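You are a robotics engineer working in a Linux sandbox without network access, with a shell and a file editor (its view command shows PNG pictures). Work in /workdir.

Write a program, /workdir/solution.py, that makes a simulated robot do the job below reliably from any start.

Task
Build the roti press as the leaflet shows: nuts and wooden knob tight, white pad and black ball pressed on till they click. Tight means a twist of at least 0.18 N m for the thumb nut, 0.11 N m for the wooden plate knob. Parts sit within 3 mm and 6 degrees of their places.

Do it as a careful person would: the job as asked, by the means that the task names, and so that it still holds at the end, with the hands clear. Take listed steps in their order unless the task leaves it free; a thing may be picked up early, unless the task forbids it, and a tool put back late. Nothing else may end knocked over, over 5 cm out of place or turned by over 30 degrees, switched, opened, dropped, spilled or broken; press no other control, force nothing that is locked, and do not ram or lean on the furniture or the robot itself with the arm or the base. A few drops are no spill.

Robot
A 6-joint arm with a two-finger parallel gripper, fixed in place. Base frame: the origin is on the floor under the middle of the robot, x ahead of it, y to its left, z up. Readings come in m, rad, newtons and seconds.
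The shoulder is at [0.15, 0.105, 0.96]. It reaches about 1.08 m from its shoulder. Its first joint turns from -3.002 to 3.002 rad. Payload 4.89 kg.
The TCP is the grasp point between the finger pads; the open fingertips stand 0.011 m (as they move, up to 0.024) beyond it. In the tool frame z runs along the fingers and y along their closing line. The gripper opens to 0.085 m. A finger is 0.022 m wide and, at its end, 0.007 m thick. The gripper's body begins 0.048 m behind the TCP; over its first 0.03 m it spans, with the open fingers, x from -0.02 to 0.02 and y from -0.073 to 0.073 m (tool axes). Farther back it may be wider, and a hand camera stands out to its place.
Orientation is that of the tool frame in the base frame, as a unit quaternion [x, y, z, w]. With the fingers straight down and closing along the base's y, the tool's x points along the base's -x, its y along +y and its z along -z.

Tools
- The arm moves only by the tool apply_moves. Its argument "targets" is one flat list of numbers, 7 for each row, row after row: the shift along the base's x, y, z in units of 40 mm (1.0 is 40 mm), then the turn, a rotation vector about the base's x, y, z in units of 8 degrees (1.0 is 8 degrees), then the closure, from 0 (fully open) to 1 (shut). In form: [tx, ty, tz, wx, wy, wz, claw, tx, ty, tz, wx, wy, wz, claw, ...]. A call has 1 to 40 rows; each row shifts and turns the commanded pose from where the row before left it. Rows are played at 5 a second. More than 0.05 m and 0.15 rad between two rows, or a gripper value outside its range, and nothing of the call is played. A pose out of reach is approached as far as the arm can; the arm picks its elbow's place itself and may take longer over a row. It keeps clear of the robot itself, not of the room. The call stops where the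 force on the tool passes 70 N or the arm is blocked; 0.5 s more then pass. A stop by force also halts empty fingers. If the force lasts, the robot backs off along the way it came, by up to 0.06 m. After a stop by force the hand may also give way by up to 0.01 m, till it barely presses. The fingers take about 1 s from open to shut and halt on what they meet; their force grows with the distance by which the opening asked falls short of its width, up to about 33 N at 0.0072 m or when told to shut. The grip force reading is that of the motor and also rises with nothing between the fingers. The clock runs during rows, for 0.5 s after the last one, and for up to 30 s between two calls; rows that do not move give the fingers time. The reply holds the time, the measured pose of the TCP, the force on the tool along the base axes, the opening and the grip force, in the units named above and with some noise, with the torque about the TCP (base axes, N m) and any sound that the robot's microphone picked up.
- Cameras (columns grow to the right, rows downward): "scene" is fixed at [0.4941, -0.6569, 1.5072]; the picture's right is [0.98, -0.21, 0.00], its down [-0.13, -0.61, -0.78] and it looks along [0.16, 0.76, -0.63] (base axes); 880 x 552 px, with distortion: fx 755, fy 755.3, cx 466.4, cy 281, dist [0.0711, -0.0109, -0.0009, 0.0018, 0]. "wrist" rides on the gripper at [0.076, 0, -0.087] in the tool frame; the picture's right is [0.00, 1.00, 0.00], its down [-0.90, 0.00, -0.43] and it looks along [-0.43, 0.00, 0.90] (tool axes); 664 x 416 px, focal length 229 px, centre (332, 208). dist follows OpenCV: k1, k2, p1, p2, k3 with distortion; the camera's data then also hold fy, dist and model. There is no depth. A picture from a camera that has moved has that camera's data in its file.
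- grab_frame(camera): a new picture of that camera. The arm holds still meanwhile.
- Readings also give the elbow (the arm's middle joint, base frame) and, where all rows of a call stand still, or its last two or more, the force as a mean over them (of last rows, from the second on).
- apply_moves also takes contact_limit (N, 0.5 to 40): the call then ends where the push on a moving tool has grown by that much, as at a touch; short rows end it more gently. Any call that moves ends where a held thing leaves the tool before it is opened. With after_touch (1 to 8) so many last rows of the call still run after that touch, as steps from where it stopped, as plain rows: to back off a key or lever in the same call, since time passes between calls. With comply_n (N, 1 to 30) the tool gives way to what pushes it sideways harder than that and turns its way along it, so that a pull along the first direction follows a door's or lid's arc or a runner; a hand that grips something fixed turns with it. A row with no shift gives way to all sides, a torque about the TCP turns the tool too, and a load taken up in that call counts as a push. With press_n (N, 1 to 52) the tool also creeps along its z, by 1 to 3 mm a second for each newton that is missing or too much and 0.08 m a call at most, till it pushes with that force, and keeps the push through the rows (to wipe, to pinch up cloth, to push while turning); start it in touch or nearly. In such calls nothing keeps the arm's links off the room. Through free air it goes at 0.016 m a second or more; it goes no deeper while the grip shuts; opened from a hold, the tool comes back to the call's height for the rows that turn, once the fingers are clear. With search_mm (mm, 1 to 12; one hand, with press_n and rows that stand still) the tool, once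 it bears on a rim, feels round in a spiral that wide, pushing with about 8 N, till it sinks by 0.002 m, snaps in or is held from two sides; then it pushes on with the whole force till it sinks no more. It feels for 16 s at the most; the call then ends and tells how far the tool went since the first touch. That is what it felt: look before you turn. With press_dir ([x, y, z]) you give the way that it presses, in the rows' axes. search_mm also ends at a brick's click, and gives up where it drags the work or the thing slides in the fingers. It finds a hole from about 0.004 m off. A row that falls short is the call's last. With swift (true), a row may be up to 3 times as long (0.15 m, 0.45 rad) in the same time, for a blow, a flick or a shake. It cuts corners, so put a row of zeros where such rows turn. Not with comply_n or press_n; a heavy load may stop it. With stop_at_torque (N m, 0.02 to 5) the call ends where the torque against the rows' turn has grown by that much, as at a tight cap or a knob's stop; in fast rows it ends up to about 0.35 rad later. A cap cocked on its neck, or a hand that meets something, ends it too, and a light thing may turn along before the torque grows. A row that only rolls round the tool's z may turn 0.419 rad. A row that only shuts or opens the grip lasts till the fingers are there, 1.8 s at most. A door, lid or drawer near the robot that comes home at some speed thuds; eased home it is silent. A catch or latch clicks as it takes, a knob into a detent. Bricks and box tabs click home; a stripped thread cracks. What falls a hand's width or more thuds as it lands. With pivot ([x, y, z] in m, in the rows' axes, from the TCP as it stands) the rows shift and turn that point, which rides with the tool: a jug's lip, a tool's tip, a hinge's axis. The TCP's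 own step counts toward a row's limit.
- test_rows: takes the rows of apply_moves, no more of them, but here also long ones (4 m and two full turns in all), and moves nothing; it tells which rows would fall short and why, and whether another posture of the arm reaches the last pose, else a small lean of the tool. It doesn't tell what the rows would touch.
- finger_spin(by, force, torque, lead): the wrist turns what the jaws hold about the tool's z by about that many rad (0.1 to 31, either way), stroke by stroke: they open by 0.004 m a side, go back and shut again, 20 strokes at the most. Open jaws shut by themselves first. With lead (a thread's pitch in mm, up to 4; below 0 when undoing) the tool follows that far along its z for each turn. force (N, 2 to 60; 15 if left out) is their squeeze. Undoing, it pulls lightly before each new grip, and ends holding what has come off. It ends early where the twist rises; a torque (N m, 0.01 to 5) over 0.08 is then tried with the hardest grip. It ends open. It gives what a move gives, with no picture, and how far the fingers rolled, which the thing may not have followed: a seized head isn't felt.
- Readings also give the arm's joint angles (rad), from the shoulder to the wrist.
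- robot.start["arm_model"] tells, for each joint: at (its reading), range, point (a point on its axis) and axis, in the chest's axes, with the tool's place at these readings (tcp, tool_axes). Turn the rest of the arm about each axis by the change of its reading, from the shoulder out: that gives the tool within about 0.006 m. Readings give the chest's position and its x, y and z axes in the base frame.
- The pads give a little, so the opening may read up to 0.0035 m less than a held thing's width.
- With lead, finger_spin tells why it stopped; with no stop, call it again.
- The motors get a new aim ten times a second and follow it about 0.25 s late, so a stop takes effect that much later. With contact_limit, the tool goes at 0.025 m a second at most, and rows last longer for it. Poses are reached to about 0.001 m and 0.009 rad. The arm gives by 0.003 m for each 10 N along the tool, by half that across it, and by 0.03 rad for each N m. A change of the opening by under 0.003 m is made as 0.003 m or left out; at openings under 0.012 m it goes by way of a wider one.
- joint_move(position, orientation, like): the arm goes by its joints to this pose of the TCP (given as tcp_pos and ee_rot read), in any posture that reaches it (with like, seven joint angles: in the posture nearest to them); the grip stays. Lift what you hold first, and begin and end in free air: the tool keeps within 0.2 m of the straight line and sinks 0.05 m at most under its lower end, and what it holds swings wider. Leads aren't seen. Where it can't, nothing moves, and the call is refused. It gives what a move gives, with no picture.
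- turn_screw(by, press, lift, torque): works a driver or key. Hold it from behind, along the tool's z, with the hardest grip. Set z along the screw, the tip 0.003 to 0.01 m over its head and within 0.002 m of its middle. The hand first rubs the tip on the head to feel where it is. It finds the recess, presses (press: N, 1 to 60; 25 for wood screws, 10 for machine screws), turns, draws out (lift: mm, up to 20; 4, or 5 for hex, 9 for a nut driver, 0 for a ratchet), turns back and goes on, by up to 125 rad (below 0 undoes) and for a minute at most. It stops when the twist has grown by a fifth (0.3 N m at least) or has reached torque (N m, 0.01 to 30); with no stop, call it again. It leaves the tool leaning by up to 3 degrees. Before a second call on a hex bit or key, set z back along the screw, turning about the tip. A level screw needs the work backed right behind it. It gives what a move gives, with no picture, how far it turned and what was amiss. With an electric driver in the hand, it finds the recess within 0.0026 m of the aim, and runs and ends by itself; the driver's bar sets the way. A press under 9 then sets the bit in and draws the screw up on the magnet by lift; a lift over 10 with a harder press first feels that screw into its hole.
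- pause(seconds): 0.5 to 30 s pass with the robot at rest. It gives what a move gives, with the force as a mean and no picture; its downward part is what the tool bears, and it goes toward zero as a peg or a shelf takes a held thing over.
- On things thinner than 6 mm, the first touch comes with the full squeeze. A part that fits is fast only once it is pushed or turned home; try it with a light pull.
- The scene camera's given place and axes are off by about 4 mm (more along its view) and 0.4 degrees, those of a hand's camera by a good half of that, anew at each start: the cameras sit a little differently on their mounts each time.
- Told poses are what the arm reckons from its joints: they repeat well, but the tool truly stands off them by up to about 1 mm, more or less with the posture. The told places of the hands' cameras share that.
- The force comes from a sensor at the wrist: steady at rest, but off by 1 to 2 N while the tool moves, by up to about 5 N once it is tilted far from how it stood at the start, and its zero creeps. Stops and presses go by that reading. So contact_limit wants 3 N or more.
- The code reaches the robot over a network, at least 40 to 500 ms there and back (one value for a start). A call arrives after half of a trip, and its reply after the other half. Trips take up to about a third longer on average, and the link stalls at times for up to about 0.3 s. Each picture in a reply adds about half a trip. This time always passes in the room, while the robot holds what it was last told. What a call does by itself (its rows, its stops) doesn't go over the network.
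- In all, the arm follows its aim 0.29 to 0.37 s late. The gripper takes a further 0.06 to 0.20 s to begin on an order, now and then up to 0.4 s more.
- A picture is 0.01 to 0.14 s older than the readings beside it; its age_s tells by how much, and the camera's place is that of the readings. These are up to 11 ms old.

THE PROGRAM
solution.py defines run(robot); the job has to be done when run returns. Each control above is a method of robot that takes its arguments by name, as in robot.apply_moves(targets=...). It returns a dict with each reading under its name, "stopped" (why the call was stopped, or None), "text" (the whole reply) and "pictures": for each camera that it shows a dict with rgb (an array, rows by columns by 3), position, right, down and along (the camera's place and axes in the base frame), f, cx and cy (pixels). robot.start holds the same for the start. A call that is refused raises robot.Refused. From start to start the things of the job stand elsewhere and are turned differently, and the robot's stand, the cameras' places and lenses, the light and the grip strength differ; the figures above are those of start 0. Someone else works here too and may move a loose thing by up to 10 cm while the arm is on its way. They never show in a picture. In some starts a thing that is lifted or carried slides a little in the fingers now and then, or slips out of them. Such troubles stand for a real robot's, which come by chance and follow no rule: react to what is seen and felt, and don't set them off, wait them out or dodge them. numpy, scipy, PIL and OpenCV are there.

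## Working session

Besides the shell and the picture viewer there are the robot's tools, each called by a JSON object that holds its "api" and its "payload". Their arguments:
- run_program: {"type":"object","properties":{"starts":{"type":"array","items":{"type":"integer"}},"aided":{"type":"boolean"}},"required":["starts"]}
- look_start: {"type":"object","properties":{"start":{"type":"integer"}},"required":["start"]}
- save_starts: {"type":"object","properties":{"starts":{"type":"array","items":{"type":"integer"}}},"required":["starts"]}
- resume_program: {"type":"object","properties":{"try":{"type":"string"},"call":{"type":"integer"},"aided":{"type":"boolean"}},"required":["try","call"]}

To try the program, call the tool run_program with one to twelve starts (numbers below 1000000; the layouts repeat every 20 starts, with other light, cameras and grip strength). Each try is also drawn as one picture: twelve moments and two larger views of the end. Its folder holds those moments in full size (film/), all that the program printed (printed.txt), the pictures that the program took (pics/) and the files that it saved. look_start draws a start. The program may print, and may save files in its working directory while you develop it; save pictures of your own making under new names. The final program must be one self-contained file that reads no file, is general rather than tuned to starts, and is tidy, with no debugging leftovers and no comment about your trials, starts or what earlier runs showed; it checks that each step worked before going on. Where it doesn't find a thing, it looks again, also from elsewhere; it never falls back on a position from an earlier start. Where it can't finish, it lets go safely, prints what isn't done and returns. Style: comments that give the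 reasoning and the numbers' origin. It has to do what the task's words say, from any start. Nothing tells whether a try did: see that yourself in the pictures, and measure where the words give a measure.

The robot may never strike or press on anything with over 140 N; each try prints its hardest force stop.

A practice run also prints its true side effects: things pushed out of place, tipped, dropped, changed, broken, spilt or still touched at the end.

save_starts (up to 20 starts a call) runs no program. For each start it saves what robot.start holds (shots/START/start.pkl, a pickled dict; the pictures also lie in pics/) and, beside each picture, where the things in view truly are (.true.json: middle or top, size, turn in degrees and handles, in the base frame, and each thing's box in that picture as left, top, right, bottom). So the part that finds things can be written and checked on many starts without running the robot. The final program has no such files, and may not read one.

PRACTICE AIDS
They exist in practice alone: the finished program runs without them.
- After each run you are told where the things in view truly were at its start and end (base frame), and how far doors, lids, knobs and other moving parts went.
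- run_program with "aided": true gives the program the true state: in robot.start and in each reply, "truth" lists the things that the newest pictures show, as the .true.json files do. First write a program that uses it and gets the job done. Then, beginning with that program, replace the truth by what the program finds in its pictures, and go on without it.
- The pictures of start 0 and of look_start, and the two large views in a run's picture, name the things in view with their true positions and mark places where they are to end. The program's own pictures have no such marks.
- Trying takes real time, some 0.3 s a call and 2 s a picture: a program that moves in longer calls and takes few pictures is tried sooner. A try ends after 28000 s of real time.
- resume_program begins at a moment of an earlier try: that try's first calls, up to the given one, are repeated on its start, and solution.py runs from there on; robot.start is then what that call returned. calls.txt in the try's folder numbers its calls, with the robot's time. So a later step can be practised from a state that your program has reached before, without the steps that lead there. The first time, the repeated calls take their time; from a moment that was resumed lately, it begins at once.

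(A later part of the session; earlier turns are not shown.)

```bash
cd /workdir && cat src/40_bench.py src/50_arm.py
```

```text
# ---------------------------------------------------------------- what stands on the table

class Thing:
    def __init__(self, shape, T, kind=None):
        self.shape, self.T, self.kind = shape, T, kind
        self.regrasped = self.stuck = self.fallen = False

    @property
    def middle(self):
        return apply(self.T, self.shape.middle)

    def covers(self, points, margin):
        """Which points lie in the thing or within a margin of it."""
        own = apply(inverse(self.T), points)
        near = np.all(np.abs(own - self.shape.middle) < self.shape.size / 2 + margin, -1)
        near[near] = self.shape.distance(own[near]) < margin
        return near


def gap_between(shape, T, other, place, enough=0.03):
    """The gap between two shapes, below 0 where they overlap; 'enough' if it is at least that."""
    gaps = [enough]
    for a, b, into in ((shape, other, inverse(place) @ T), (other, shape, inverse(T) @ place)):
        points = apply(into, np.vstack([a.points, a.corners[0].mean(0)]))
        points = points[np.all(np.abs(points - b.middle) < b.size / 2 + enough, 1)]
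        if len(points):
            gaps.append(b.distance(points).min())
    return min(gaps)


class Bench:
    """The table and the things on it, as found in pictures."""

    CELL = 4 * MM      # of the map of colours
    MIDDLE = 13 * MM   # that map's height over the floor: within all the small parts

    def __init__(self):
        self.level = None     # height of the table top
        self.white = None     # tint of the base's disc
        self.area = None      # the table top's outline
        self.base = None
        self.leaflets, self.trays, self.loose, self.fitted = [], [], [], []
        self.dropped = set()  # kinds of which a part has fallen; it may lie in any way, and on the press as well

    def solids(self):
        return [self.base] + self.leaflets + self.loose + self.fitted

    def things(self):
        return self.solids() + self.trays

    def floor(self, point):
        """The height of the tray's floor or of the table under a point."""
        for tray in self.trays:
            if np.all(np.abs(apply(inverse(tray.T), point))[:2] < tray.shape.size[:2] / 2):
                return self.level + TRAY_FLOOR * MM
        return self.level

    def inside(self, point):
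        """How far a point is from the table's edge; below 0 beyond it."""
        return cv2.pointPolygonTest(self.area, (float(point[0]), float(point[1])), True)

    def move_base(self, T):
        for part in self.fitted:
            part.T = T @ inverse(self.base.T) @ part.T
        self.base.T = T

    def gap(self, shape, T, things):
        """The least gap between a shape and some things, up to 0.03 m."""
        points = apply(T, shape.points[::4])
        near = [thing for thing in things if np.linalg.norm(points - thing.middle, axis=1).min()
                < np.linalg.norm(thing.shape.size) / 2 + 0.04]
        return min([gap_between(shape, T, thing.shape, thing.T) for thing in near], default=0.03)

    # ---- colours

    def shows(self, tint, tints):
        return np.sum(((tints - self.white - tint[0]) / tint[1]) ** 2, -1) < 1

    def tints_from_above(self, views, points):
        """The tints at points, each from the view that sees it best."""
        tints, best = np.full(points.shape, -9.0), np.zeros(points.shape[:-1])
        for view in views:
            rating = view.rating(points)
            better, best = rating > best, np.maximum(rating, best)
            tints[better] = view.pick(view.tints, view.project(points[better]))
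        return tints

    def filled(self, views, kind, T):
        """The share of a part's outline that has its colour."""
        inner = [view.tints[view.outline(kind.shape, T) & view.clear] for view in views]
        return np.mean(np.r_[self.shows(kind.tint, np.vstack(inner)), False])

    # ---- the big things

    @staticmethod
    def discs(views, tiles, count):
        """The likeliest places of a 150 mm disc, such as both plates have; the tiles are 0.12 m wide."""
        found, places = [], []
        for at in tiles:
            seeing = best_views(views, at)
            score, T = scan(seeing, DISC_SHAPE, [flat(at)], 0.06, 6 * MM, 3)
            if score > 0.3:
                # Print has edges everywhere; a plate has few within its rim.
                within = seeing[0].project(apply(T, circle(50, 0, 60) * MM))
                found.append((score - seeing[0].pick(seeing[0].strokes(3).max(0), within).mean() / 400, T[:3, 3]))
        for _, at in sorted(found, key=lambda f: -f[0]):
            places += [at] * all(apart(at, place) > 0.02 for place in places)
        return places[:count]

    def find_base(self, views, around, levels, half):
        """The pose of the base, or None."""
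        tiles = [[*(around + shift)[:2], level + 0.043] for level in levels
                 for shift in grid(half, 0.12).reshape(-1, 3)]
        found = []
        for at in self.discs(views, np.array(tiles), 5):
            seeing = best_views(views, at)
            _, T = scan(seeing, BASE_SHAPE, yaws(at - 0.043 * UP, 2 * np.pi, 3 * DEG), 12 * MM, 4 * MM, 2)
            # The board looks the same both ways round; only the studs' heights differ.
            found += [self.fit_mount(seeing, turned(T, turn * UP)) for turn in (0, np.pi)]
        for view in views:
            view.set_mount(np.eye(4))
        _, T, support = max(found, key=lambda f: f[2], default=(None, None, 0))
        return T if support > 0.7 else None

    @staticmethod
    def fit_mount(views, T):
        """Fits the camera's mount and the base's pose together: (mount, pose, support)."""
        def scene(x):
            return [(view, view.told @ pose(x[:3], x[3:6]), BASE_SHAPE, T @ flat(x[6:9], x[9]), ()) for view in views]

        x, support = adjust(scene, [2.5 * MM] * 3 + [0.25 * DEG] * 3 + [4 * MM] * 3 + [2 * DEG],
                            (8, 6, 4, 3, 2, 2, 1.5, 1.5))
        return pose(x[:3], x[3:6]), T @ flat(x[6:9], x[9]), support

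    def calibrate(self, views, T):
        """Takes the table's height and the white from the base; returns the camera's mount and its support."""
        mount, T, support = self.fit_mount(views, T)
        for view in views:
            view.set_mount(mount)
        self.base, self.level = Thing(BASE_SHAPE, T), T[2, 3]
        self.white = np.median(self.tints_from_above(views, apply(T, circle(50, DISC_TOP, 60) * MM)), 0)
        return mount, support

    def find_table(self, views):
        """The table is what has the commonest colour round the base; its outline is convex."""
        points = self.base.T[:3, 3] + grid(1.0, 0.01)
        tints = self.tints_from_above(views, points)
        ring = tints[np.abs(apart(points, self.base.T[:3, 3]) - 0.19) < 0.02]
        alike = np.sum(((ring[:, None] - ring) / (0.4, 0.045, 0.06)) ** 2, -1) < 1
        colour = np.median(ring[alike[alike.sum(1).argmax()]], 0)
        mask = np.sum(((tints - colour) / (0.6, 0.05, 0.08)) ** 2, -1) < 1
        mask = cv2.morphologyEx(mask.astype(np.uint8), cv2.MORPH_OPEN, np.ones((3, 3), np.uint8))
        _, labels, sizes, _ = cv2.connectedComponentsWithStats(mask)
        patches = (mask > 0) & (sizes[labels, cv2.CC_STAT_AREA] > 40)   # specks on walls and floor are smaller
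        own = np.vstack([points[patches], apply(self.base.T, BASE_SHAPE.corners[0])])
        self.area = cv2.convexHull(own[:, :2].astype(np.float32))

    def find_leaflet(self, views):
        """It stands behind the base and faces the robot, more or less.

        Print has edges everywhere, so the search goes by the step from the dark table to the white paper.
        """
        away = np.arctan2(self.base.T[1, 3], self.base.T[0, 3])
        spots = (self.base.T[:3, 3] + 0.25 * heading(away) + grid(0.26, 0.012)).reshape(-1, 3)
        border = ([(0, y, 1, 0) for y in np.linspace(-0.195, 0.195, 14)]
                  + [(up, side * 0.21, 0, -side) for up in np.linspace(0.015, 0.2, 8) for side in (1, -1)])
        on_sheet = np.array([(0.5, 0, 0.866), (0, 1, 0)])   # up its slope and along its foot
        pairs = np.array([(np.array(border)[:, :2] + inwards * np.array(border)[:, 2:]) @ on_sheet for inwards in (0.01, -0.01)])
        found = []
        for yaw in away + np.arange(-60, 61, 4) * DEG:
            points, score = apply(flat(0, yaw), pairs)[:, :, None] + spots, 0
            for view in views:
                pixels = view.project(points)
                inner, outer = view.pick(view.tints[..., 0], pixels).astype(float)
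                score = score + np.sum(np.clip(inner - outer, -0.5, 0.5) * view.pick(view.clear, pixels).all(0), 0)
            found.append((score.max(), flat(spots[score.argmax()], yaw)))
        found.sort(key=lambda f: -f[0])
        T, support = max((refine(views, LEAFLET_SHAPE, T, (9, 9, 0, 0, 0, 3), reaches=(9, 6, 4, 3, 2))
                          for _, T in found[:3]), key=lambda f: f[1])
        self.leaflets = [Thing(LEAFLET_SHAPE, T)] if support > 0.25 else []
        return support

    def mask_leaflet(self, view):
        """The leaflet shows the same parts as lie on the table; it is blanked out."""
        for leaflet in self.leaflets:
            view.clear &= ~view.outline(leaflet.shape, leaflet.T)
        return view

    def find_trays(self, views):
        """One lies under the small parts, one under the plate and the lever."""
        self.trays = []
        for long in (False, True):
            parts = [part.middle for part in self.loose if (part.kind in (PLATE, LEVER)) == long]
            if parts:
                at = np.r_[np.median(parts, 0)[:2], self.level]
                seeing = best_views(views, at, 4)
                _, T = scan(seeing, TRAY_SHAPE, yaws(at, np.pi, 3 * DEG), 0.12, 6 * MM, 3)
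                _, T = scan(seeing, TRAY_SHAPE, [turned(T, t * DEG * UP) for t in range(-3, 4)], 0.01, 1.5 * MM)
                T, support = refine(seeing, TRAY_SHAPE, T, (2, 2, 0, 0, 0, 1), reaches=(2, 1.5, 1.5))
                if support > 0.3:
                    self.trays.append(Thing(TRAY_SHAPE, T))
                    self.trays[-1].score = support

    # ---- the parts

    def judge(self, views, kind, T, spreads=(3, 3, 3, 0, 0, 6), reaches=(3, 2, 1.5)):
        """A part's refined pose, and how well edges and colour bear it out (0..1)."""
        spreads = np.array(spreads) * [1, 1, 1, 1, 1, kind.period > 0 or spreads[3] > 0]
        T, support = refine(views, kind.shape, T, spreads, reaches=reaches)
        return T, support * min(1, self.filled(views, kind, T) / 0.6) if views else 0.0

    def any_pose(self, views, kind, middle):
        """The pose of a part that may lie in any way, and its score, from close pictures."""
        slants = [kind.lying((0, slant, 0)) for slant in (45, 135)] if kind.period == 0 else []
        found = []
        for rest, quarter in product(kind.rests + slants, range(4)):
            poses = [flat(0, (90 * quarter + yaw) * DEG) @ rest for yaw in range(0, 90, 10)]
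            poses = [shifted(T, middle - apply(T, kind.shape.middle) + rise * MM * UP) for T in poses for rise in (-5, 0, 5)]
            T = scan(views, kind.shape, poses, 0.01, 2 * MM, 2)[1]
            T, score = self.judge(views, kind, T, (3, 3, 4, 10, 10, 6), (6, 4, 3, 2, 1.5, 1.5))
            # The wrong way up, the outline fits as well; so holes and grooves that are found count for a pose.
            found.append(((score - 0.45) * sum(len(view.edges(kind.shape, T)[0]) for view in views), T, score))
        self.dbg = found
        return max(found, key=lambda f: f[0])[1:]

    def candidates(self, views, kind, points, tints):
        """Places where there may be a part of this kind, as (score, pose)."""
        coloured = self.shows(kind.tint, tints).astype(np.float32)
        every = {PLATE: 30, LEVER: 18}.get(kind, 7)   # cells to a tile: 120, 72 or 28 mm
        shares = cv2.blur(coloured, (every, every))[::every, ::every]
        tiles = points[::every, ::every][shares > (0.08 if kind is LEVER else 0.12)] - self.MIDDLE * UP
        if kind is PLATE:
            discs = self.discs(views, tiles + PLATE_H * MM * UP, 3)
            return [scan(best_views(views, at), kind.shape, yaws(at - PLATE_H * MM * UP, kind.period, 3 * DEG),
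                         6 * MM, 3 * MM) for at in discs]
        if kind is LEVER:
            found, red = [], points[coloured > 0]
            for at in tiles:
                # The red bar gives the direction but for a half turn.
                along = np.linalg.eigh(np.cov(red[apart(red, at) < 0.07, :2].T))[1][:, 1]
                turns = np.arctan2(along[1], along[0]) + np.r_[-8:9:2, 172:189:2] * DEG
                found.append(scan(best_views(views, at), kind.shape, [flat(at, t) for t in turns], 0.04, 4 * MM, 2))
            return found
        poses = yaws(0, kind.period, 10 * DEG)
        if kind in self.dropped:
            # The outline is much the same upside down and after a half turn, so one side and one end will do.
            poses += [T @ rest for rest in kind.rests[1:3] for T in yaws(0, np.pi, 15 * DEG)]
        return [scan(best_views(views, at), kind.shape, [shifted(T, at) for T in poses], 0.016, 2 * MM) for at in tiles]

    def find_parts(self, views, wanted, around, half):
        """Adds to the loose parts up to wanted[kind] more, from a square about a point."""
        points = grid(half, self.CELL) + [*around[:2], self.level + TRAY_FLOOR * MM / 2]
        for height in (BOARD_TOP, DISC_TOP, DISC_TOP + PLATE_H) if self.dropped else ():
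            under = points * (1, 1, 0) + (self.level + (height - 3) * MM) * UP
            points[np.any([thing.covers(under, 0) for thing in [self.base] + self.fitted], 0), 2] = self.level + height * MM
        points += self.MIDDLE * UP
        tints = self.tints_from_above(views, points)
        outline = np.zeros(points.shape[:2], np.uint8)
        cv2.fillConvexPoly(outline, np.rint((self.area - points[0, 0, :2]) / self.CELL).astype(np.int32), 1)
        tints[outline == 0] = -9
        for thing in self.solids():
            tints[thing.covers(points, 4 * MM)] = -9
        found = []
        for kind in (kind for kind in KINDS if wanted.get(kind)):
            tried = []
            for score, T in sorted(self.candidates(views, kind, points, tints), key=lambda f: -f[0]):
                at = apply(T, kind.shape.middle)
                if score > 0.2 and len(tried) < 2 * wanted[kind] + 6 and all(apart(at, t) > 8 * MM for t in tried):
                    tried.append(at)
                    seeing = best_views(views, at)
                    found.append((*(self.any_pose(seeing, kind, at) if kind in self.dropped else self.judge(seeing, kind, T)), kind))
        wanted = dict(wanted)
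        for T, score, kind in sorted(found, key=lambda f: -f[1]):
            part = Thing(kind.shape, T, kind)
            part.fallen = kind in self.dropped
            over = apply(T, kind.shape.points)[:, 2].min() - self.level
            free = all(gap_between(kind.shape, T, thing.shape, thing.T) > -3 * MM for thing in self.solids())
            if score > 0.35 and wanted[kind] and free and -6 * MM < over < (0.1 if part.fallen else 0.012):
                wanted[kind] -= 1
                self.loose.append(part)
                self.loose[-1].score = score
        return found


# ---------------------------------------------------------------- the arm

def pointing(at, facing, lean=0.0):
    """A tool pose with the fingers down, the camera looking along 'facing', the tips leant that way."""
    return pose(at, Rotation.from_euler("ZY", (facing, np.pi - lean)).as_rotvec())


def facing_of(tool):
    return np.arctan2(-tool[0, 1], tool[1, 1])


class Arm:
    """Moves, grips and pictures, all in the frame of the hand camera's told places."""

    SHOULDER = np.array([0.06, 0.0, 0.96])     # from the arm's model: on the first joint's axis
    UPPER, FORE = 0.425, 0.392                 # the two long links
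    SIDE, WRIST, HAND = 0.1333, 0.0997, 0.242  # offset of the wrist beside the arm, its link, wrist to TCP
    THICK = 0.05                               # radius of forearm and wrist
    ROLL = 173 * DEG                           # the last joint ends at 175 degrees

    def __init__(self, robot):
        self.robot = robot
        self.claw = 0.0
        self.mount = np.eye(4)
        self.offset = np.zeros(3)
        self.clicks = 0
        self.note(robot.start)

    def note(self, reply):
        self.reply = reply
        self.told = pose(reply["tcp_pos"], Rotation.from_quat(reply["ee_rot"]).as_rotvec())
        self.opening, self.lift = reply["gripper_width"], reply["contact_force"][2]
        self.clicks += any(line.startswith("heard") and ("snap" in line or "click" in line)
                           for line in reply.get("text", "").splitlines())
        return reply

    @property
    def tool(self):
        return shifted(self.told, self.offset)

    @property
    def span(self):
        """The widest that the fingers will stand in the next move."""
        return max(self.opening, 0.085 * (1 - self.claw))

    # ---- where it can go

    def outward(self, point):
        return np.arctan2(point[1] - self.SHOULDER[1], point[0] - self.SHOULDER[0])

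    def posture(self, tool):
        """For a tool pose: the first joint, the last joint, and the wrist's bends from the hand back."""
        centre = tool[:3, 3] - self.HAND * tool[:3, 2]
        swing = self.outward(centre) - np.arcsin(min(1, self.SIDE / apart(centre, self.SHOULDER)))
        left = heading(swing + np.pi / 2)
        link = unit(np.cross(left, tool[:3, 2]))
        roll = np.arctan2(np.cross(link, tool[:3, 0]) @ tool[:3, 2], link @ tool[:3, 0])
        return swing, roll, [centre, centre + self.WRIST * link, centre + self.WRIST * link - self.SIDE * left]

    def stretch(self, tool):
        """By how much a pose is too far away; the last 4 mm are left out, as the elbow locks there."""
        return np.linalg.norm(self.posture(tool)[2][-1] - self.SHOULDER) - (self.UPPER + self.FORE - 4 * MM)

    def reaches(self, tool):
        return abs(self.posture(tool)[1]) < self.ROLL and -0.66 < self.stretch(tool) < 0

    def within_reach(self, tool):
        """The pose, drawn towards the robot as far as need be."""
        for _ in range(5):
            if self.stretch(tool) > 0:
                tool = shifted(tool, -(self.stretch(tool) + MM) * heading(self.outward(tool[:3, 3])))
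        return tool

    def spine(self, tool):
        """Points along the middle of wrist and forearm."""
        centre, bend, wrist = self.posture(tool)[2]
        span = np.linalg.norm(wrist - self.SHOULDER)
        along = unit(wrist - self.SHOULDER)
        foot = (self.UPPER ** 2 - self.FORE ** 2 + span ** 2) / (2 * span)
        elbow = self.SHOULDER + foot * along + np.sqrt(max(self.UPPER ** 2 - foot ** 2, 0)) * unit(UP - along[2] * along)
        chain = [centre + 0.08 * tool[:3, 2], centre, bend, wrist, elbow]
        return np.vstack([np.linspace(a, b, count) for a, b, count in zip(chain, chain[1:], (3, 4, 5, 12))])

    def path(self, here, there, step):
        """Poses, one for each row, that turn the way round that the last joint allows."""
        (swing0, roll0, _), (swing1, roll1, _) = self.posture(here), self.posture(there)
        spin = (roll1 - swing1) - (roll0 - swing0)
        rest = turn_between(here @ flat(0, spin), there)
        shift = (there - here)[:3, 3]
        count = int(max(np.linalg.norm(shift) / step, (abs(spin) + np.linalg.norm(rest)) / 0.145)) + 1
        return [shifted(turned(here @ flat(0, share * spin), share * rest), share * shift)
                for share in np.arange(1, count + 1) / count]

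    # ---- what it does

    def row(self, shift=(0, 0, 0), turn=(0, 0, 0)):
        return np.r_[np.array(shift) / 0.04, np.array(turn) / (8 * DEG), self.claw]

    def still(self, count):
        return [self.row()] * count

    def play(self, rows, **options):
        """Plays rows, 40 to a call; returns why they were stopped, or None."""
        for first in range(0, len(rows), 40):
            targets = [float(v) for row in rows[first:first + 40] for v in row]
            if self.note(self.robot.apply_moves(targets=targets, **options))["stopped"]:
                return self.reply["stopped"]
        return None

    def move(self, *stations, step=0.04, rest=3, **options):
        """The arm follows 0.35 s late: a still row keeps each corner, three let it come to rest."""
        rows, here = [], self.tool
        for there in stations:
            rows += self.still(1 if rows else 0)
            for T in self.path(here, there, step):
                rows.append(self.row((T - here)[:3, 3], turn_between(here, T)))
                here = T
        return self.play(rows + self.still(rest), **options)

    def settle(self, target, tries=3):
        """The joints stick within about 0.7 mm of their aim, so the aim is nudged by what is missing."""
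        tips = (0, 0, 0.03)
        for _ in range(tries):
            if np.linalg.norm((apply(target, tips) - apply(self.tool, tips)) * (1, 1, 0.5)) > 0.55 * MM:
                self.move(target, rest=1)

    def aim_fingers(self, opening):
        self.claw = float(np.clip(1 - opening / 0.085, 0, 1))

    def grip(self, opening, rest=0):
        self.aim_fingers(opening)
        self.play(self.still(1 + rest))

    def roll(self, angle):
        """Rows that turn the hand about its own axis; such rows may be 0.419 rad long."""
        count = int(abs(angle) / 0.41) + 1
        return [self.row(turn=self.told[:3, 2] * angle / count)] * count

    def spin(self, angle, torque):
        """Turns a thread of 1 mm pitch; True if the twist rose to the torque."""
        return "rose to the torque" in self.note(self.robot.finger_spin(by=angle, torque=torque, lead=1.0))["text"]

    def look(self):
        view = View(self.robot.grab_frame(camera="wrist")["pictures"]["wrist"], self.mount, self.opening)
        self.offset = (view.tool - self.told)[:3, 3]
        return view
```

```bash
cd /workdir && cat src/55_plan.py && cat dev/exp_drop.py && cat dev/devsol.py && cat dev/build.py
```

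```text
# ---------------------------------------------------------------- choosing grasps, spots and ways

class Seat:
    """Where a part belongs (mm), on the base or on the part of kind 'on', and how far it slides to get there."""

    def __init__(self, kind, at, slide, on=None, torque=None, clicks=False):
        self.kind, self.at, self.slide, self.on = kind, np.array(at) * MM, slide * MM, on
        self.torque, self.clicks = torque, clicks


def leaflet_steps():
    """The leaflet's steps 2 to 11.  The torques are what counts as tight."""
    def pair(kind, x, z, slide, **more):
        return [Seat(kind, (x, y, z), slide, **more) for y in (BLOCK_Y, -BLOCK_Y)]

    def bearing(end, block, height, axle):
        top = BOARD_TOP + height
        return (pair(block, end * AXLE_X, BOARD_TOP, height + CAP_H + STICKS_OUT) + [axle]
                + pair(CAP, end * AXLE_X, top, CAP_H + STICKS_OUT)
                + pair(NUT, end * (AXLE_X + HOLE_X), top + CAP_H, STICKS_OUT, torque=0.18))

    return (bearing(-1, LOW, LOW_H, Seat(PLATE, (0, 0, DISC_TOP - 0.5), 8))
            + [Seat(KNOB, (0, KNOB_Y, PLATE_H), STICKS_OUT, on=PLATE, torque=0.11),
               Seat(PAD, (0, 0, PLATE_H), STICKS_OUT, on=PLATE, clicks=True)]
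            + bearing(1, TALL, TALL_H, Seat(LEVER, (0, 0, DISC_TOP + PLATE_H + PAD_H), 8))
            + [Seat(BALL, (BALL_X, 0, LEVER_H), STICKS_OUT, on=LEVER, clicks=True)])


class Grasp:
    """'hold' is the held part's pose in the tool's axes; 'above' takes the fingertips clear of its top.

    The closing fingers turn the part by 'skew'.
    """

    CLEAR = 0.012

    def __init__(self, hold, skew, width, opening, depth, cost):
        self.hold, self.skew, self.width, self.opening, self.cost = hold, skew, width, opening, cost
        self.above = depth + self.CLEAR

    def tool(self, T):
        return T @ inverse(self.hold)

    def onto(self, T):
        """The tool pose for taking the part from a pose."""
        return self.tool(turned(T, self.skew * UP))


class Planner:
    TIGHT, ROOMY = 1.5 * MM, 6 * MM   # gaps beside the fingers: the least (things are known to 1 mm), and ample

    def __init__(self, arm, bench):
        self.arm, self.bench = arm, bench
        self.failed = []   # tool poses at which the fingers met something unforeseen

    def room(self, tool, opening, things, held=None):
        """The least gap round hand, forearm and a held (shape, hold); the table is known well and counts 4 mm lower."""
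        bodies = [(hand_shape(round(opening / MM)), tool)] + ([(held[0], tool @ held[1])] if held else [])
        spine = self.arm.spine(tool)
        gaps = [spine[:, 2].min() - Arm.THICK - self.bench.level]
        for shape, T in bodies:
            gaps += [apply(T, shape.points)[:, 2].min() - self.bench.level + 4 * MM, self.bench.gap(shape, T, things)]
        for thing in things:
            if gaps[0] < 0.14 or thing in self.bench.leaflets:   # all else is lower than that
                gaps.append(thing.shape.distance(apply(inverse(thing.T), spine)).min() - Arm.THICK)
        return min(gaps)

    def shaft(self, tool, above, opening, things):
        """The least room on the way straight down to a pose; -1 if the arm does not reach."""
        if not (self.arm.reaches(tool) and self.arm.reaches(raised(tool, above))):
            return -1.0
        gap = 1.0
        for height in np.linspace(0, above, 3):
            if gap > 0:
                gap = min(gap, self.room(raised(tool, height), opening, things))
        return gap

    def grasp_room(self, grasp, T, things):
        """The least room for taking a part; the fingers may not shut on a rim or a neighbour along with it."""
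        tool = grasp.onto(T)
        gap = self.shaft(tool, grasp.above, grasp.opening, things)
        return gap if gap > 0 and self.room(tool, grasp.width, things) > 0 else -1.0

    def others(self, part):
        return [thing for thing in self.bench.things() if thing is not part]

    # ---- grasps

    def grasps(self, kind, T, leans=(0,), skews=(0,), asides=(0,), lifts=(0,)):
        """Grasps of an upright part, cheapest first.

        The plain grasp costs least.  It may be varied: the hand leant and skewed (degrees), the fingers
        set aside along their width, and lifted for a shallower hold (mm).
        """
        found = []
        top = apply(T, kind.shape.points)[:, 2].max()
        turns = np.arange(0, 2 * np.pi - 0.01, np.pi if kind.period else 15 * DEG)
        for (rank, (at, axis, width, beyond)), turn, lean, skew, aside, lift in product(
                enumerate(kind.grips), turns, leans, skews if kind.period == np.pi else (0,), asides, lifts):
            facing = np.arctan2(T[1, axis], T[0, axis]) - np.pi / 2 + turn + skew * DEG
            tips = apply(T, at) + (lift * MM - beyond) * UP
            tool = pointing(tips, facing, lean * DEG) @ pose((aside * MM, 0, -finger_reach(width)))
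            # A leaning finger's lower corner has to stay 2 mm off the floor, and 3.4 mm under the part's top.
            lowest = apply(tool, [(x, 0, finger_reach(width)) for x in (-0.01, 0.01)])[:, 2].min()
            tried = any(apart(tool[:3, 3], old[:3, 3]) < 4 * MM and tool[2, 3] < old[2, 3] + 2 * MM
                        and np.linalg.norm(turn_between(tool, old)) < 0.4 for old in self.failed)
            if T[2, 3] + 2 * MM < lowest < top - 3.4 * MM and not tried and self.arm.reaches(tool):
                cost = (rank + abs(lean) / 10 + abs(skew) / 5 + abs(aside) / 6 + lift / 2
                        + (self.arm.posture(tool)[1] / np.pi) ** 2)
                hold, span = inverse(tool) @ turned(T, skew * DEG * UP), width + 0.022 * abs(skew) * DEG
                found += [Grasp(hold, skew * DEG, width, span + spare * MM, top - lowest, cost + more)
                          for spare, more in ((12, 0), (6, 2))]
        return sorted(found, key=lambda grasp: grasp.cost)

    def best(self, options, room_of):
        """The option for which cost and want of room add up least; each mm short of ample counts 1."""
        best, least = None, np.inf
        for option in options:
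            if option.cost < least:
                room = room_of(option)
                if room > self.TIGHT and option.cost + max(0, self.ROOMY - room) / MM < least:
                    best, least = option, option.cost + max(0, self.ROOMY - room) / MM
        return best

    def seat_pose(self, seat):
        carrier = next((part for part in self.bench.fitted if part.kind is seat.on), self.bench.base)
        return carrier, flat(apply(carrier.T, seat.at), yaw_of(carrier.T))

    def seating(self, seat, grasp):
        """How to turn the held part at its seat: (room, turn about the vertical)."""
        T, things = self.seat_pose(seat)[1], self.bench.things()
        found = []
        for turn in np.arange(0, 2 * np.pi - 0.01, seat.kind.period or 30 * DEG):
            tool = grasp.tool(turned(T, turn * UP))
            room = self.shaft(tool, seat.slide + 0.02, grasp.width + 8 * MM, things)
            roll = abs(self.arm.posture(tool)[1])
            found.append((min(room, self.ROOMY) - roll * MM / 2, room, turn))
        return max(found)[1:]

    def direct(self, part, T, seat):
        """An upright grasp of the part at pose T with which it can be seated as well."""
        def room_of(grasp):
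            room = self.grasp_room(grasp, T, self.others(part))
            return min(room, self.seating(seat, grasp)[0]) if room > self.TIGHT and part.kind.period else room

        return self.best(self.grasps(part.kind, T, lifts=(0, 3, 6)), room_of)

    def any_grasp(self, part, things=None):
        things = self.others(part) if things is None else things
        grasps = self.grasps(part.kind, part.T, range(-60, 61, 6), (0, 8, -8, 16, -16), (0, 6, -6), (0, 3, 7.3, 9.3))
        return self.best(grasps, lambda grasp: self.grasp_room(grasp, part.T, things))

    def in_the_way(self, part):
        """The loose parts but for which the part could be grasped."""
        grasp = self.any_grasp(part, [t for t in self.others(part) if t not in self.bench.loose])
        return [other for other in self.bench.loose if grasp and other is not part
                and self.grasp_room(grasp, part.T, [other]) <= self.TIGHT]

    def free_spot(self, part, grasp, seat=None, away_from=None):
        """A pose near by at which the part can be set down, and from which it can go to its seat."""
        bench, things = self.bench, self.others(part)
        radius = np.linalg.norm(part.shape.size[:2]) / 2
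        spots = (bench.base.T[:3, 3] + grid(0.6, 0.025)).reshape(-1, 3)
        spots = spots[np.abs(apart(spots, Arm.SHOULDER) - 0.59) < 0.25]
        if away_from is not None:
            spots = spots[apart(spots, away_from) > 0.2]
        for thing in things:
            spots = spots[~thing.covers(spots + 6 * MM * UP, part.shape.size[:2].min() / 2 + 0.015)]
        here = part.T[:3, 3]
        for spot in spots[np.argsort(apart(spots, here) + 0.3 * apart(spots, bench.base.T[:3, 3]))][:250]:
            if bench.inside(spot) < radius + 0.03:
                continue
            for turn in np.array([0, 45, -45, 90, -90, 135, -135, 180]) * DEG:
                yaw = yaw_of(part.T) + self.arm.outward(spot) - self.arm.outward(here) + turn
                T = flat((*spot[:2], bench.floor(spot)), yaw)
                if (bench.gap(part.shape, T, things) > 0.015
                        and self.shaft(grasp.tool(T), grasp.above, grasp.width + 0.012, things) > self.ROOMY
                        and (seat is None or self.direct(part, T, seat))):
                    return T
        return None

    # ---- ways

    def viewpoint(self, point, facing, height, opening, held):
        """A tool pose with the camera over a point, or as near over it as the arm gets."""
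        outward = self.arm.outward(point)
        for rise in (0, 0.04, 0.1, 0.2):
            for way, lean in [(facing, 0), (facing + 0.3, 0), (facing - 0.3, 0)] + [(outward, a) for a in (0, 0.25, 0.5)]:
                tool = pointing(point + (height + rise) * UP, way, lean) @ pose(-CAMERA_ON_TOOL[:3, 3])
                tool = self.arm.within_reach(tool)
                x, y, depth = apply(inverse(tool @ CAMERA_ON_TOOL), point)
                # The fingers hide the picture's lower half.
                if (abs(x) < 0.6 * depth and -0.7 * depth < y < -0.03 * depth and self.arm.reaches(tool)
                        and self.room(tool, opening, self.bench.things(), held) > 0.012):
                    return tool
        return None

    def route(self, goal, opening, held):
        """Stations to a goal: straight for a short hop, else up, across and down, round or over the leaflet."""
        arm, here, things = self.arm, self.arm.tool, self.bench.things()

        def lifted(tool, clear):
            tips = apply(tool, (0, 0, finger_reach(opening)))[2]
            lowest = min(tips, apply(tool @ held[1], held[0].points)[:, 2].min()) if held else tips
            return arm.within_reach(raised(tool, max(0, self.bench.level + clear - lowest)))

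        def nearer(tool):
            far = apart(tool[:3, 3], Arm.SHOULDER)
            return shifted(tool, -np.clip(far - 0.4, 0, 0.15) * heading(arm.outward(tool[:3, 3])))

        # Loose parts are up to 0.053 m high, the press 0.123 m, the leaflet 0.257 m.  Things may have
        # been moved since they were seen, so a long way keeps above the press wherever it leads.
        short = apart(here[:3, 3], goal[:3, 3]) < 0.1
        options = [[goal], [lifted(here, 0.065), lifted(goal, 0.065), goal]] if short else []
        for clear in (0.135, 0.29):
            up, over = lifted(here, clear), lifted(goal, clear)
            options += [[up, over, goal], [up, nearer(up), nearer(over), over, goal]]
        ends = [min(0.01, self.room(tool, opening, things, held) - 2 * MM) for tool in (here, goal)]
        best, most = None, -8 * MM
        for stations in options:
            needs = [min(ends)] if len(stations) == 1 else [ends[0]] + [0.01] * (len(stations) - 2) + [ends[1]]
            spare = min(min(self.room(tool, opening, things, held) - need, 3 * MM - arm.stretch(tool))
                        for a, b, need in zip([here] + stations, stations, needs) for tool in arm.path(a, b, 0.02))
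            if spare > most:
                best, most = stations, spare
            if spare >= 0:
                break
        return best and [b for a, b in zip([here] + best, best) if not np.allclose(a, b, atol=1e-4) or b is goal]
exec(open('/workdir/dev/lib.py').read())
import traceback
NAMES={'low block':'low bearing block','tall block':'tall bearing block','cap':'bearing cap','thumb nut':'thumb nut','wooden knob':'wooden plate knob','white pad':'pressure pad','black ball':'lever ball'}
def run(robot):
    global trace
    r=Spy(robot)
    def trace(*words): r.log(*[fmt(w) if isinstance(w,np.ndarray) and w.shape==(4,4) else w for w in words])
    job=Job(r); job.survey(); arm,bench=job.arm,job.bench
    rng=np.random.default_rng(int(abs(bench.base.T[0,3])*1e6))
    out=[]; parts=[p for p in bench.loose if p.kind not in (PLATE,LEVER)]; rng.shuffle(parts)
    for part in parts:
        try:
            g=job.plan.best(job.plan.grasps(part.kind,part.T),lambda g:job.plan.grasp_room(g,part.T,job.plan.others(part)))
            if g is None: continue
            job.pick(part,lambda:g)
            a,b=part.middle,bench.base.middle; share=rng.choice([0.05,0.25,0.45,0.6,0.9]); to=a+(b-a)*share+rng.normal(0,0.03,3); to[2]=bench.level+0.165
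            way=unit((b-a)*[1,1,0])
            tool=arm.within_reach(pointing(to-0.06*way,arm.outward(to)+rng.uniform(-1,1),rng.uniform(-0.25,0.25)))
            job.go(tool)
            speed=rng.choice([0,0.01,0.03])
            rows=[arm.row(way*speed)]; arm.aim_fingers(g.width+0.02); rows+=[arm.row(way*speed)]*3+arm.still(5)
            job.held=None; arm.play(rows); r.pause(seconds=2)
            at=arm.tool[:3,3].copy(); at[2]=bench.level; arm.aim_fingers(0.085); outward=arm.outward(at); n0=r.n
            seen=[]
            for turn in (-90,180,90):
                job.look_down([at+0.07*heading(outward+turn*DEG),at],outward,0.28); seen+=r.truth
            known=[p.middle for p in bench.loose+bench.fitted]
            c=[t for t in seen if t['name']==NAMES[part.kind.name] and all(np.linalg.norm(np.array(t['centre'])-k)>0.012 for k in known)]
            if not c:
                print(part.kind.name,'lost',at); out.append(dict(kind=part.kind.name,at=at,wide=(n0,r.n),truth=None)); continue
            t=min(c[::-1],key=lambda t:apart(np.array(t['centre']),at)); p=np.array(t['centre']); n1=r.n
            if p[2]>0.7:
                for turn in (-120,0,120):
                    job.look_down([p+0.07*heading(arm.outward(p)+(turn+180)*DEG),p],arm.outward(p)+turn*DEG/3,0.17)
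                    t=min([u for u in r.truth if u['name']==t['name']]+[t],key=lambda u:np.linalg.norm(np.array(u['centre'])-p))
            print(part.kind.name,'share',share,'v',speed,'went %.0f'%(apart(p,at)*1e3),'z',t['foot_top_z'],'tilt',t['tilt'],'drift %.0f'%(apart(p,np.array(t['centre']))*1e3))
            out.append(dict(kind=part.kind.name,at=at,wide=(n0,n1),close=(n1,r.n),truth=t,loose=[(q.kind.name,q.T) for q in bench.loose],junk=[q.T for q in bench.fitted]))
            rad=np.linalg.norm(part.shape.size)/2/MM; h=(t['foot_top_z'][1]-p[2])/MM
            bench.fitted.append(Thing(Shape().lathe([(rad,-h),(rad,h)],sides=8),flat(p)))
        except Trouble as e:
            print(part.kind.name,'trouble',e)
            if job.held: job.held=None; arm.grip(0.085)
        except Exception: print(traceback.format_exc()[-500:]); break
    pickle.dump(dict(drops=out,mount=arm.mount,level=bench.level,area=bench.area,white=bench.white,base=bench.base.T,leaf=[l.T for l in bench.leaflets],trays=[l.T for l in bench.trays]),open('drops.pkl','wb'))
exec(open('/workdir/dev/lib.py').read())
import traceback
_run = run
def run(robot):
    global trace
    r = Spy(robot)
    def trace(*words):
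        out = []
        for w in words:
            if isinstance(w, np.ndarray) and w.shape == (4, 4): out.append(fmt(w))
            elif isinstance(w, (float, np.floating)): out.append('%.2f' % w)
            else: out.append(w)
        r.log(*out)
    t0 = time.time(); c0 = time.process_time()
    try:
        _run(r)
    except Exception:
        r.log(traceback.format_exc()); print(traceback.format_exc()[-600:])
    print('real %.0f cpu %.0f sim %.0f calls %d' % (time.time() - t0, time.process_time() - c0, r.last['t'], r.n))
import glob,re
text=open('/workdir/dev/doc.txt').read()+''.join(open(f).read() for f in sorted(glob.glob('/workdir/src/*.py')))
text=text.replace("def trace(*words):\n    pass\n\n\n","")
lines=[l for l in text.split('\n') if not l.strip().startswith('trace(') and not re.search(r'\.score = ',l)]
text='\n'.join(lines)
assert 'trace' not in text and '.score' not in text, [l for l in lines if 'trace' in l or '.score' in l]
compile(text,'solution.py','exec')
open('/workdir/dev/final.py','w').write(text)
print(len(lines),'lines; longest',max(map(len,lines)))
```

```bash
cd /workdir && cat src/30_view.py && cat dev/t_plan.py
```

```text
# ---------------------------------------------------------------- pictures

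class View:
    """One picture with its camera.  'mount' corrects the told place of the camera."""

    def __init__(self, picture, mount=None, opening=None):
        axes = np.array([picture[k] for k in ("right", "down", "along")], float).T
        self.told = pose(picture["position"], Rotation.from_matrix(axes).as_rotvec())
        self.set_mount(np.eye(4) if mount is None else mount)
        self.focal = np.array([picture["f"], picture.get("fy", picture["f"])], float)
        # The told centre counts from the picture's corner, array indices from the first pixel's middle.
        self.centre = np.array([picture["cx"], picture["cy"]], float) - 0.5
        self.dist = np.array(picture.get("dist", np.zeros(5)), float)
        self.rgb = np.asarray(picture["rgb"])
        smooth = cv2.GaussianBlur(self.rgb.astype(np.float32), (0, 0), 0.6)
        self.light = np.rint(smooth.mean(-1)).astype(np.uint8)
        self.slope = [np.rint(cv2.Scharr(smooth, -1, dx, 1 - dx)).astype(np.int16) for dx in (1, 0)]   # 32 times
        self.stroke_maps = {}
        self.clear = np.zeros(self.rgb.shape[:2], bool)
        self.clear[3:-3, 3:-3] = True
        if opening is not None:
            self.tool = self.told @ inverse(CAMERA_ON_TOOL)
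            self.clear &= ~self.outline(fingers_in_view(round(opening / MM)), self.tool, grow=2)

    def set_mount(self, mount):
        self.pose = self.told @ mount
        self.eye = self.pose[:3, 3]

    def project(self, points, camera=None):
        camera = self.pose if camera is None else camera
        local = (np.asarray(points, float) - camera[:3, 3]) @ camera[:3, :3]
        depth = np.maximum(local[..., 2], 5 * MM)
        x, y = local[..., 0] / depth, local[..., 1] / depth
        if self.dist.any():
            k1, k2, p1, p2, k3 = self.dist
            r2 = np.minimum(x * x + y * y, 3.0)   # the lens formula folds back far outside the picture
            scale = 1 + r2 * (k1 + r2 * (k2 + r2 * k3))
            x, y = (x * scale + 2 * p1 * x * y + p2 * (r2 + 2 * x * x),
                    y * scale + 2 * p2 * x * y + p1 * (r2 + 2 * y * y))
        return np.stack([x, y], -1) * self.focal + self.centre

    def on_level(self, pixels, height):
        """Where the rays through these pixels meet a level plane."""
        xy = (np.asarray(pixels, float).reshape(-1, 1, 2) - self.centre) / self.focal
        xy = cv2.undistortPoints(xy, np.eye(3), self.dist).reshape(-1, 2)
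        rays = np.c_[xy, np.ones(len(xy))] @ self.pose[:3, :3].T
        return self.eye + rays * ((height - self.eye[2]) / np.minimum(rays[:, 2], -0.02))[:, None]

    def pixel_size(self, point):
        return np.linalg.norm(point - self.eye) / self.focal[0]

    def pick(self, image, pixels):
        """The image's values at the nearest pixels; off the picture, those of its border."""
        at = np.rint(pixels).astype(int)
        return image[at[..., 1].clip(0, image.shape[0] - 1), at[..., 0].clip(0, image.shape[1] - 1)]

    def outline(self, shape, T, grow=0):
        """The pixels that a shape covers."""
        mask = np.zeros(self.rgb.shape[:2], np.uint8)
        for corners in shape.corners:
            points = apply(T, corners)
            depth = (points - self.eye) @ self.pose[:3, 2] - 0.01
            # What lies behind the camera is cut off, 0.01 m before the lens.
            front, back = np.nonzero(np.outer(depth > 0, depth <= 0))
            cuts = points[front] + (points[back] - points[front]) * (depth[front] / (depth[front] - depth[back]))[:, None]
            points = np.vstack([points[depth > 0], cuts])
            if len(points):
                cv2.fillConvexPoly(mask, cv2.convexHull((self.project(points) * 8).astype(np.int32)), 1, shift=3)
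        if grow:
            mask = cv2.dilate(mask, np.ones((2 * grow + 1, 2 * grow + 1), np.uint8))
        return mask > 0

    def edges(self, shape, T, others=(), masked=True):
        """A shape's edge points in sight: in its own axes, as pixels, and the way across each edge."""
        own, along = shape.edges(apply(inverse(T), self.eye))
        points = apply(T, own)
        pixels = self.project(points)
        keep = self.pick(self.clear, pixels) if masked else np.ones(len(own), bool)
        for other, place in others:
            back = inverse(place)
            keep &= ~other.hides(apply(back, self.eye), apply(back, points))
        step = self.project(apply(T, own + 0.1 * MM * along)) - pixels
        return own[keep], pixels[keep], unit(step[keep, ::-1] * [1, -1])

    @cached_property
    def tints(self):
        """Logarithms of brightness, red over green and blue over green: a colour cast only adds to them."""
        red, green, blue = np.log(cv2.GaussianBlur(self.rgb.astype(np.float32), (0, 0), 0.9) + 8).transpose(2, 0, 1)
        return np.dstack([(red + green + blue) / 3, red - green, blue - green]).astype(np.float16)

    def strokes(self, slack):
        """Eight maps, one for each way across: is there such an edge within 'slack' pixels (0..255)?"""
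        if slack not in self.stroke_maps:
            right, down = (slope.astype(np.float32) / 32 for slope in self.slope)
            change = [np.linalg.norm(right * np.cos(a) + down * np.sin(a), axis=-1) / (self.light + np.float32(20))
                      for a in np.arange(8, dtype=np.float32) * np.pi / 8]
            maps = (np.clip((change[k] - change[k - 4] - 0.015) / 0.06, 0, 1) * self.clear for k in range(8))
            block = np.ones((2 * slack + 1, 2 * slack + 1), np.uint8)
            self.stroke_maps[slack] = np.array([cv2.GaussianBlur(cv2.dilate((m * 255).astype(np.uint8), block),
                                                                 (0, 0), 0.8 * slack) for m in maps])
        return self.stroke_maps[slack]

    def rating(self, points):
        """How well points can be seen here: near and from above is best; 0 where they are out of sight."""
        towards = self.eye - points
        return self.pick(self.clear, self.project(points)) * towards[..., 2] / np.sum(towards ** 2, -1)

    def contrast(self, pixels, across):
        """How much the colour changes per pixel across an edge there, and the brightness."""
        right, down, light = (cv2.remap(image, pixels.astype(np.float32), None, cv2.INTER_CUBIC,
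                                        borderMode=cv2.BORDER_REPLICATE) for image in self.slope + [self.light])
        return np.linalg.norm(right * across[..., :1] + down * across[..., 1:], axis=-1) / 32, light.astype(float)

    def match(self, pixels, across, reach):
        """For each edge point: how far across it the picture's edge lies (px), and a weight 0..1."""
        steps = np.arange(-reach - 0.5, reach + 0.6, 0.5)
        change, light = self.contrast(pixels[:, None] + steps[:, None] * across[:, None], across[:, None])
        before, here, after = change[:, :-2], change[:, 1:-1], change[:, 2:]
        peaks = np.where((here > before) & (here >= after), here, 0)
        best = (peaks * np.exp(-0.5 * (steps[1:-1] / reach) ** 2)).argmax(1)
        before, here, after, peak = (a[np.arange(len(best)), best] for a in (before, here, after, peaks))
        offset = steps[best + 1] + 0.25 * (after - before) / np.maximum(2 * here - before - after, 1e-6)
        # Grain and wood pattern stay under about 3 % a pixel; the parts' edges reach 10 % and more.
        share = peak / (light[np.arange(len(best)), best + 1] + 20)
        return np.where(peak > 0, offset, 0), np.clip((share - 0.025) / 0.08, 0, 1)


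def adjust(scene, spreads, reaches=(3, 2, 1.5, 1.5), masked=True):
    """Finds the numbers x for which the shapes' edges fall on those in the pictures.

    scene(x) lists (view, camera pose, shape, pose, hiding things); 'spreads' are the sizes that
    the numbers are expected to have.  Returns x and the share of the edges that were found.
    """
    spreads = np.asarray(spreads, float)
    x, support = np.zeros(len(spreads)), 0.0
    for reach in reaches:
        matches = []
        for view, camera, shape, T, others in scene(x):
            view.pose, view.eye = camera, camera[:3, 3]
            own, pixels, across = view.edges(shape, T, others, masked)
            offset, weight = view.match(pixels, across, reach) if len(own) else np.zeros((2, 0))
            matches.append((own, pixels + offset[:, None] * across, across, weight))
        weight = np.concatenate([m[3] for m in matches] + [[]])
        if len(weight) < 8:
            return x, 0.0

        def misses(x):
            return np.concatenate([np.sum((view.project(apply(T, own), camera) - seen) * across, 1)
                                   for (view, camera, _, T, _), (own, seen, across, _) in zip(scene(x), matches)])

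        miss = misses(x)
        slopes = np.array([(misses(x + d) - miss) / 1e-3 for d in np.diag(spreads) * 1e-3]).T
        step = np.zeros(len(x))
        for _ in range(4):
            # Neighbouring points err alike, so each counts as if it were good to 1 px only.
            trust = weight / (1 + ((miss + slopes @ step) / (0.3 * reach)) ** 2)
            step = -np.linalg.solve(slopes.T @ (slopes * trust[:, None]) + np.eye(len(x)),
                                    slopes.T @ (trust * miss) + x / spreads)
        x = x + step * spreads
        support = np.mean(np.minimum(2 * weight, 1) * (np.abs(miss + slopes @ step) < 0.9))
    return x, support


def refine(views, shape, T, spreads, others=(), reaches=(4, 3, 2, 1.5, 1.5)):
    """A better pose for a shape, and its support.

    The spreads are mm along and degrees about its axes as they would be if it stood upright.
    """
    spreads = np.array(spreads) * [MM, MM, MM, DEG, DEG, DEG]
    free = np.eye(6)[spreads > 0]
    axes = flat(T[:3, 3], yaw_of(T))
    own = inverse(axes) @ T

    def moved(x):
        return axes @ pose(x @ free[:, :3], x @ free[:, 3:]) @ own

    x, support = adjust(lambda x: [(v, v.pose, shape, moved(x), others) for v in views], free @ spreads, reaches)
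    return moved(x), support


def scan(views, shape, poses, half, step, slack=1):
    """Slides each of the poses over a level square; returns the one with most edges in the pictures."""
    shifts = grid(half, step).reshape(-1, 3)
    best_score, best = 0.0, poses[0]
    for T in poses:
        hits, count = np.zeros(len(shifts)), 20   # a few points alone prove nothing
        for view in views:
            own, _, across = view.edges(shape, T)
            some = slice(None, None, len(own) // 60 + 1)
            ways = np.rint(np.arctan2(across[some, 1], across[some, 0]) / (np.pi / 8)).astype(int) % 8
            maps = view.strokes(slack)
            at = np.rint(view.project(apply(T, own[some])[:, None] + shifts)).astype(int)
            hits += maps[ways[:, None], at[..., 1].clip(0, maps.shape[1] - 1),
                         at[..., 0].clip(0, maps.shape[2] - 1)].sum(0) / 255
            count += len(ways)
        if hits.max() / count > best_score:
            best_score, best = hits.max() / count, shifted(T, shifts[hits.argmax()])
    return best_score, best


def best_views(views, point, count=3):
    rated = sorted(((view.rating(point), k) for k, view in enumerate(views)), reverse=True)
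    return [views[k] for rating, k in rated[:count] if rating > 0]


def yaws(at, period, step):
    """Upright poses at a point, through one period; a round thing needs only one."""
    return [flat(at, yaw) for yaw in np.arange(0, period + 1e-9, step)]
exec(open('/workdir/dev/lib.py').read())
import traceback
def surveyed(s):
    d=pickle.load(open(f'/workdir/dev/b{s}.pkl','rb')); b=Bench(); b.level,b.area,b.white=d['level'],d['area'],d['white']; b.base=Thing(BASE_SHAPE,d['base']); b.leaflets=[Thing(LEAFLET_SHAPE,T) for T in d['leaf']]
    K={k.name:k for k in KINDS}
    b.trays=[Thing(TRAY_SHAPE,T) for T in d['trays']]; b.loose=[Thing(K[k].shape,T,K[k]) for k,T in d['loose']]
    for p in b.loose: p.T[2,3]=b.floor(p.middle)
    return b
class Fake:
    def __init__(s,start): s.start=start; s.T=pose(start['tcp_pos'],Rotation.from_quat(start['ee_rot']).as_rotvec()); s.t=0; s.w=0.085; s.job=None; s.width=0
    def reply(s,text=''):
        return dict(tcp_pos=s.T[:3,3].copy(),ee_rot=Rotation.from_matrix(s.T[:3,:3]).as_quat(),gripper_width=s.w,stopped=None,text=text,contact_force=[0,0,0],wrist_torque=[0,0,0],**{'joint angles':[s.job.arm.posture(s.T)[1]]})
    def apply_moves(s,targets,**kw):
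        for r in np.reshape(targets,(-1,7)):
            s.T=shifted(turned(s.T,r[3:6]*8*DEG),r[:3]*0.04); s.t+=0.2; s.w=max(0.085*(1-r[6]),s.width)
            if s.job.arm.stretch(s.T)>0.004: print('   out of reach',s.job.arm.stretch(s.T))
        s.t+=0.8
        return s.reply('heard: snap' if 'press_n' in kw else '')
    def finger_spin(s,**kw): s.t+=20; return s.reply('rose to the torque')
class FV:
    def __init__(s,T): s.tool=T; s.clear=True
    def outline(s,*a,**k): return np.True_
def refine(views,shape,T,*a,**k): return T,0.9
def scan(views,shape,poses,*a,**k): return 0.9,poses[0]
VERB=0
def trace(*w):
    if w[0] in ('set down','TROUBLE') or VERB: print('  ',*[fmt(x) if isinstance(x,np.ndarray) and x.shape==(4,4) else x for x in w])
for s in map(int,sys.argv[1:]):
    r=Fake(pickle.load(open(f'/workdir/shots/{s}/start.pkl','rb'))); j=Job(r); r.job=j; j.bench=j.plan.bench=surveyed(s)
    j.arm.look=lambda:FV(j.arm.tool); j.bench.judge=lambda v,k,T,*a:(T,0.9); j.survey=lambda:0
    j.look_again=lambda at:0; j.check_hold=lambda v:True
    pk=j.pick
    def pick(part,choose):
        g=choose(); r.width=g.width; T=g.onto(part.T)
        print('   %s lean %.0f q6 %.0f w%.0f/%.0f'%(part.kind.name,np.degrees(np.pi-tilt_of(T)),np.degrees(j.arm.posture(T)[1]),g.width*1e3,g.opening*1e3),end=';') if g.cost>0.9 else 0
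        return pk(part,choose)
    j.pick=pick
    t=time.time()
    try: j.build()
    except Exception: traceback.print_exc()
    print('\nstart',s,'done',j.done,'sim',round(r.t),'cpu',round(time.time()-t))
```

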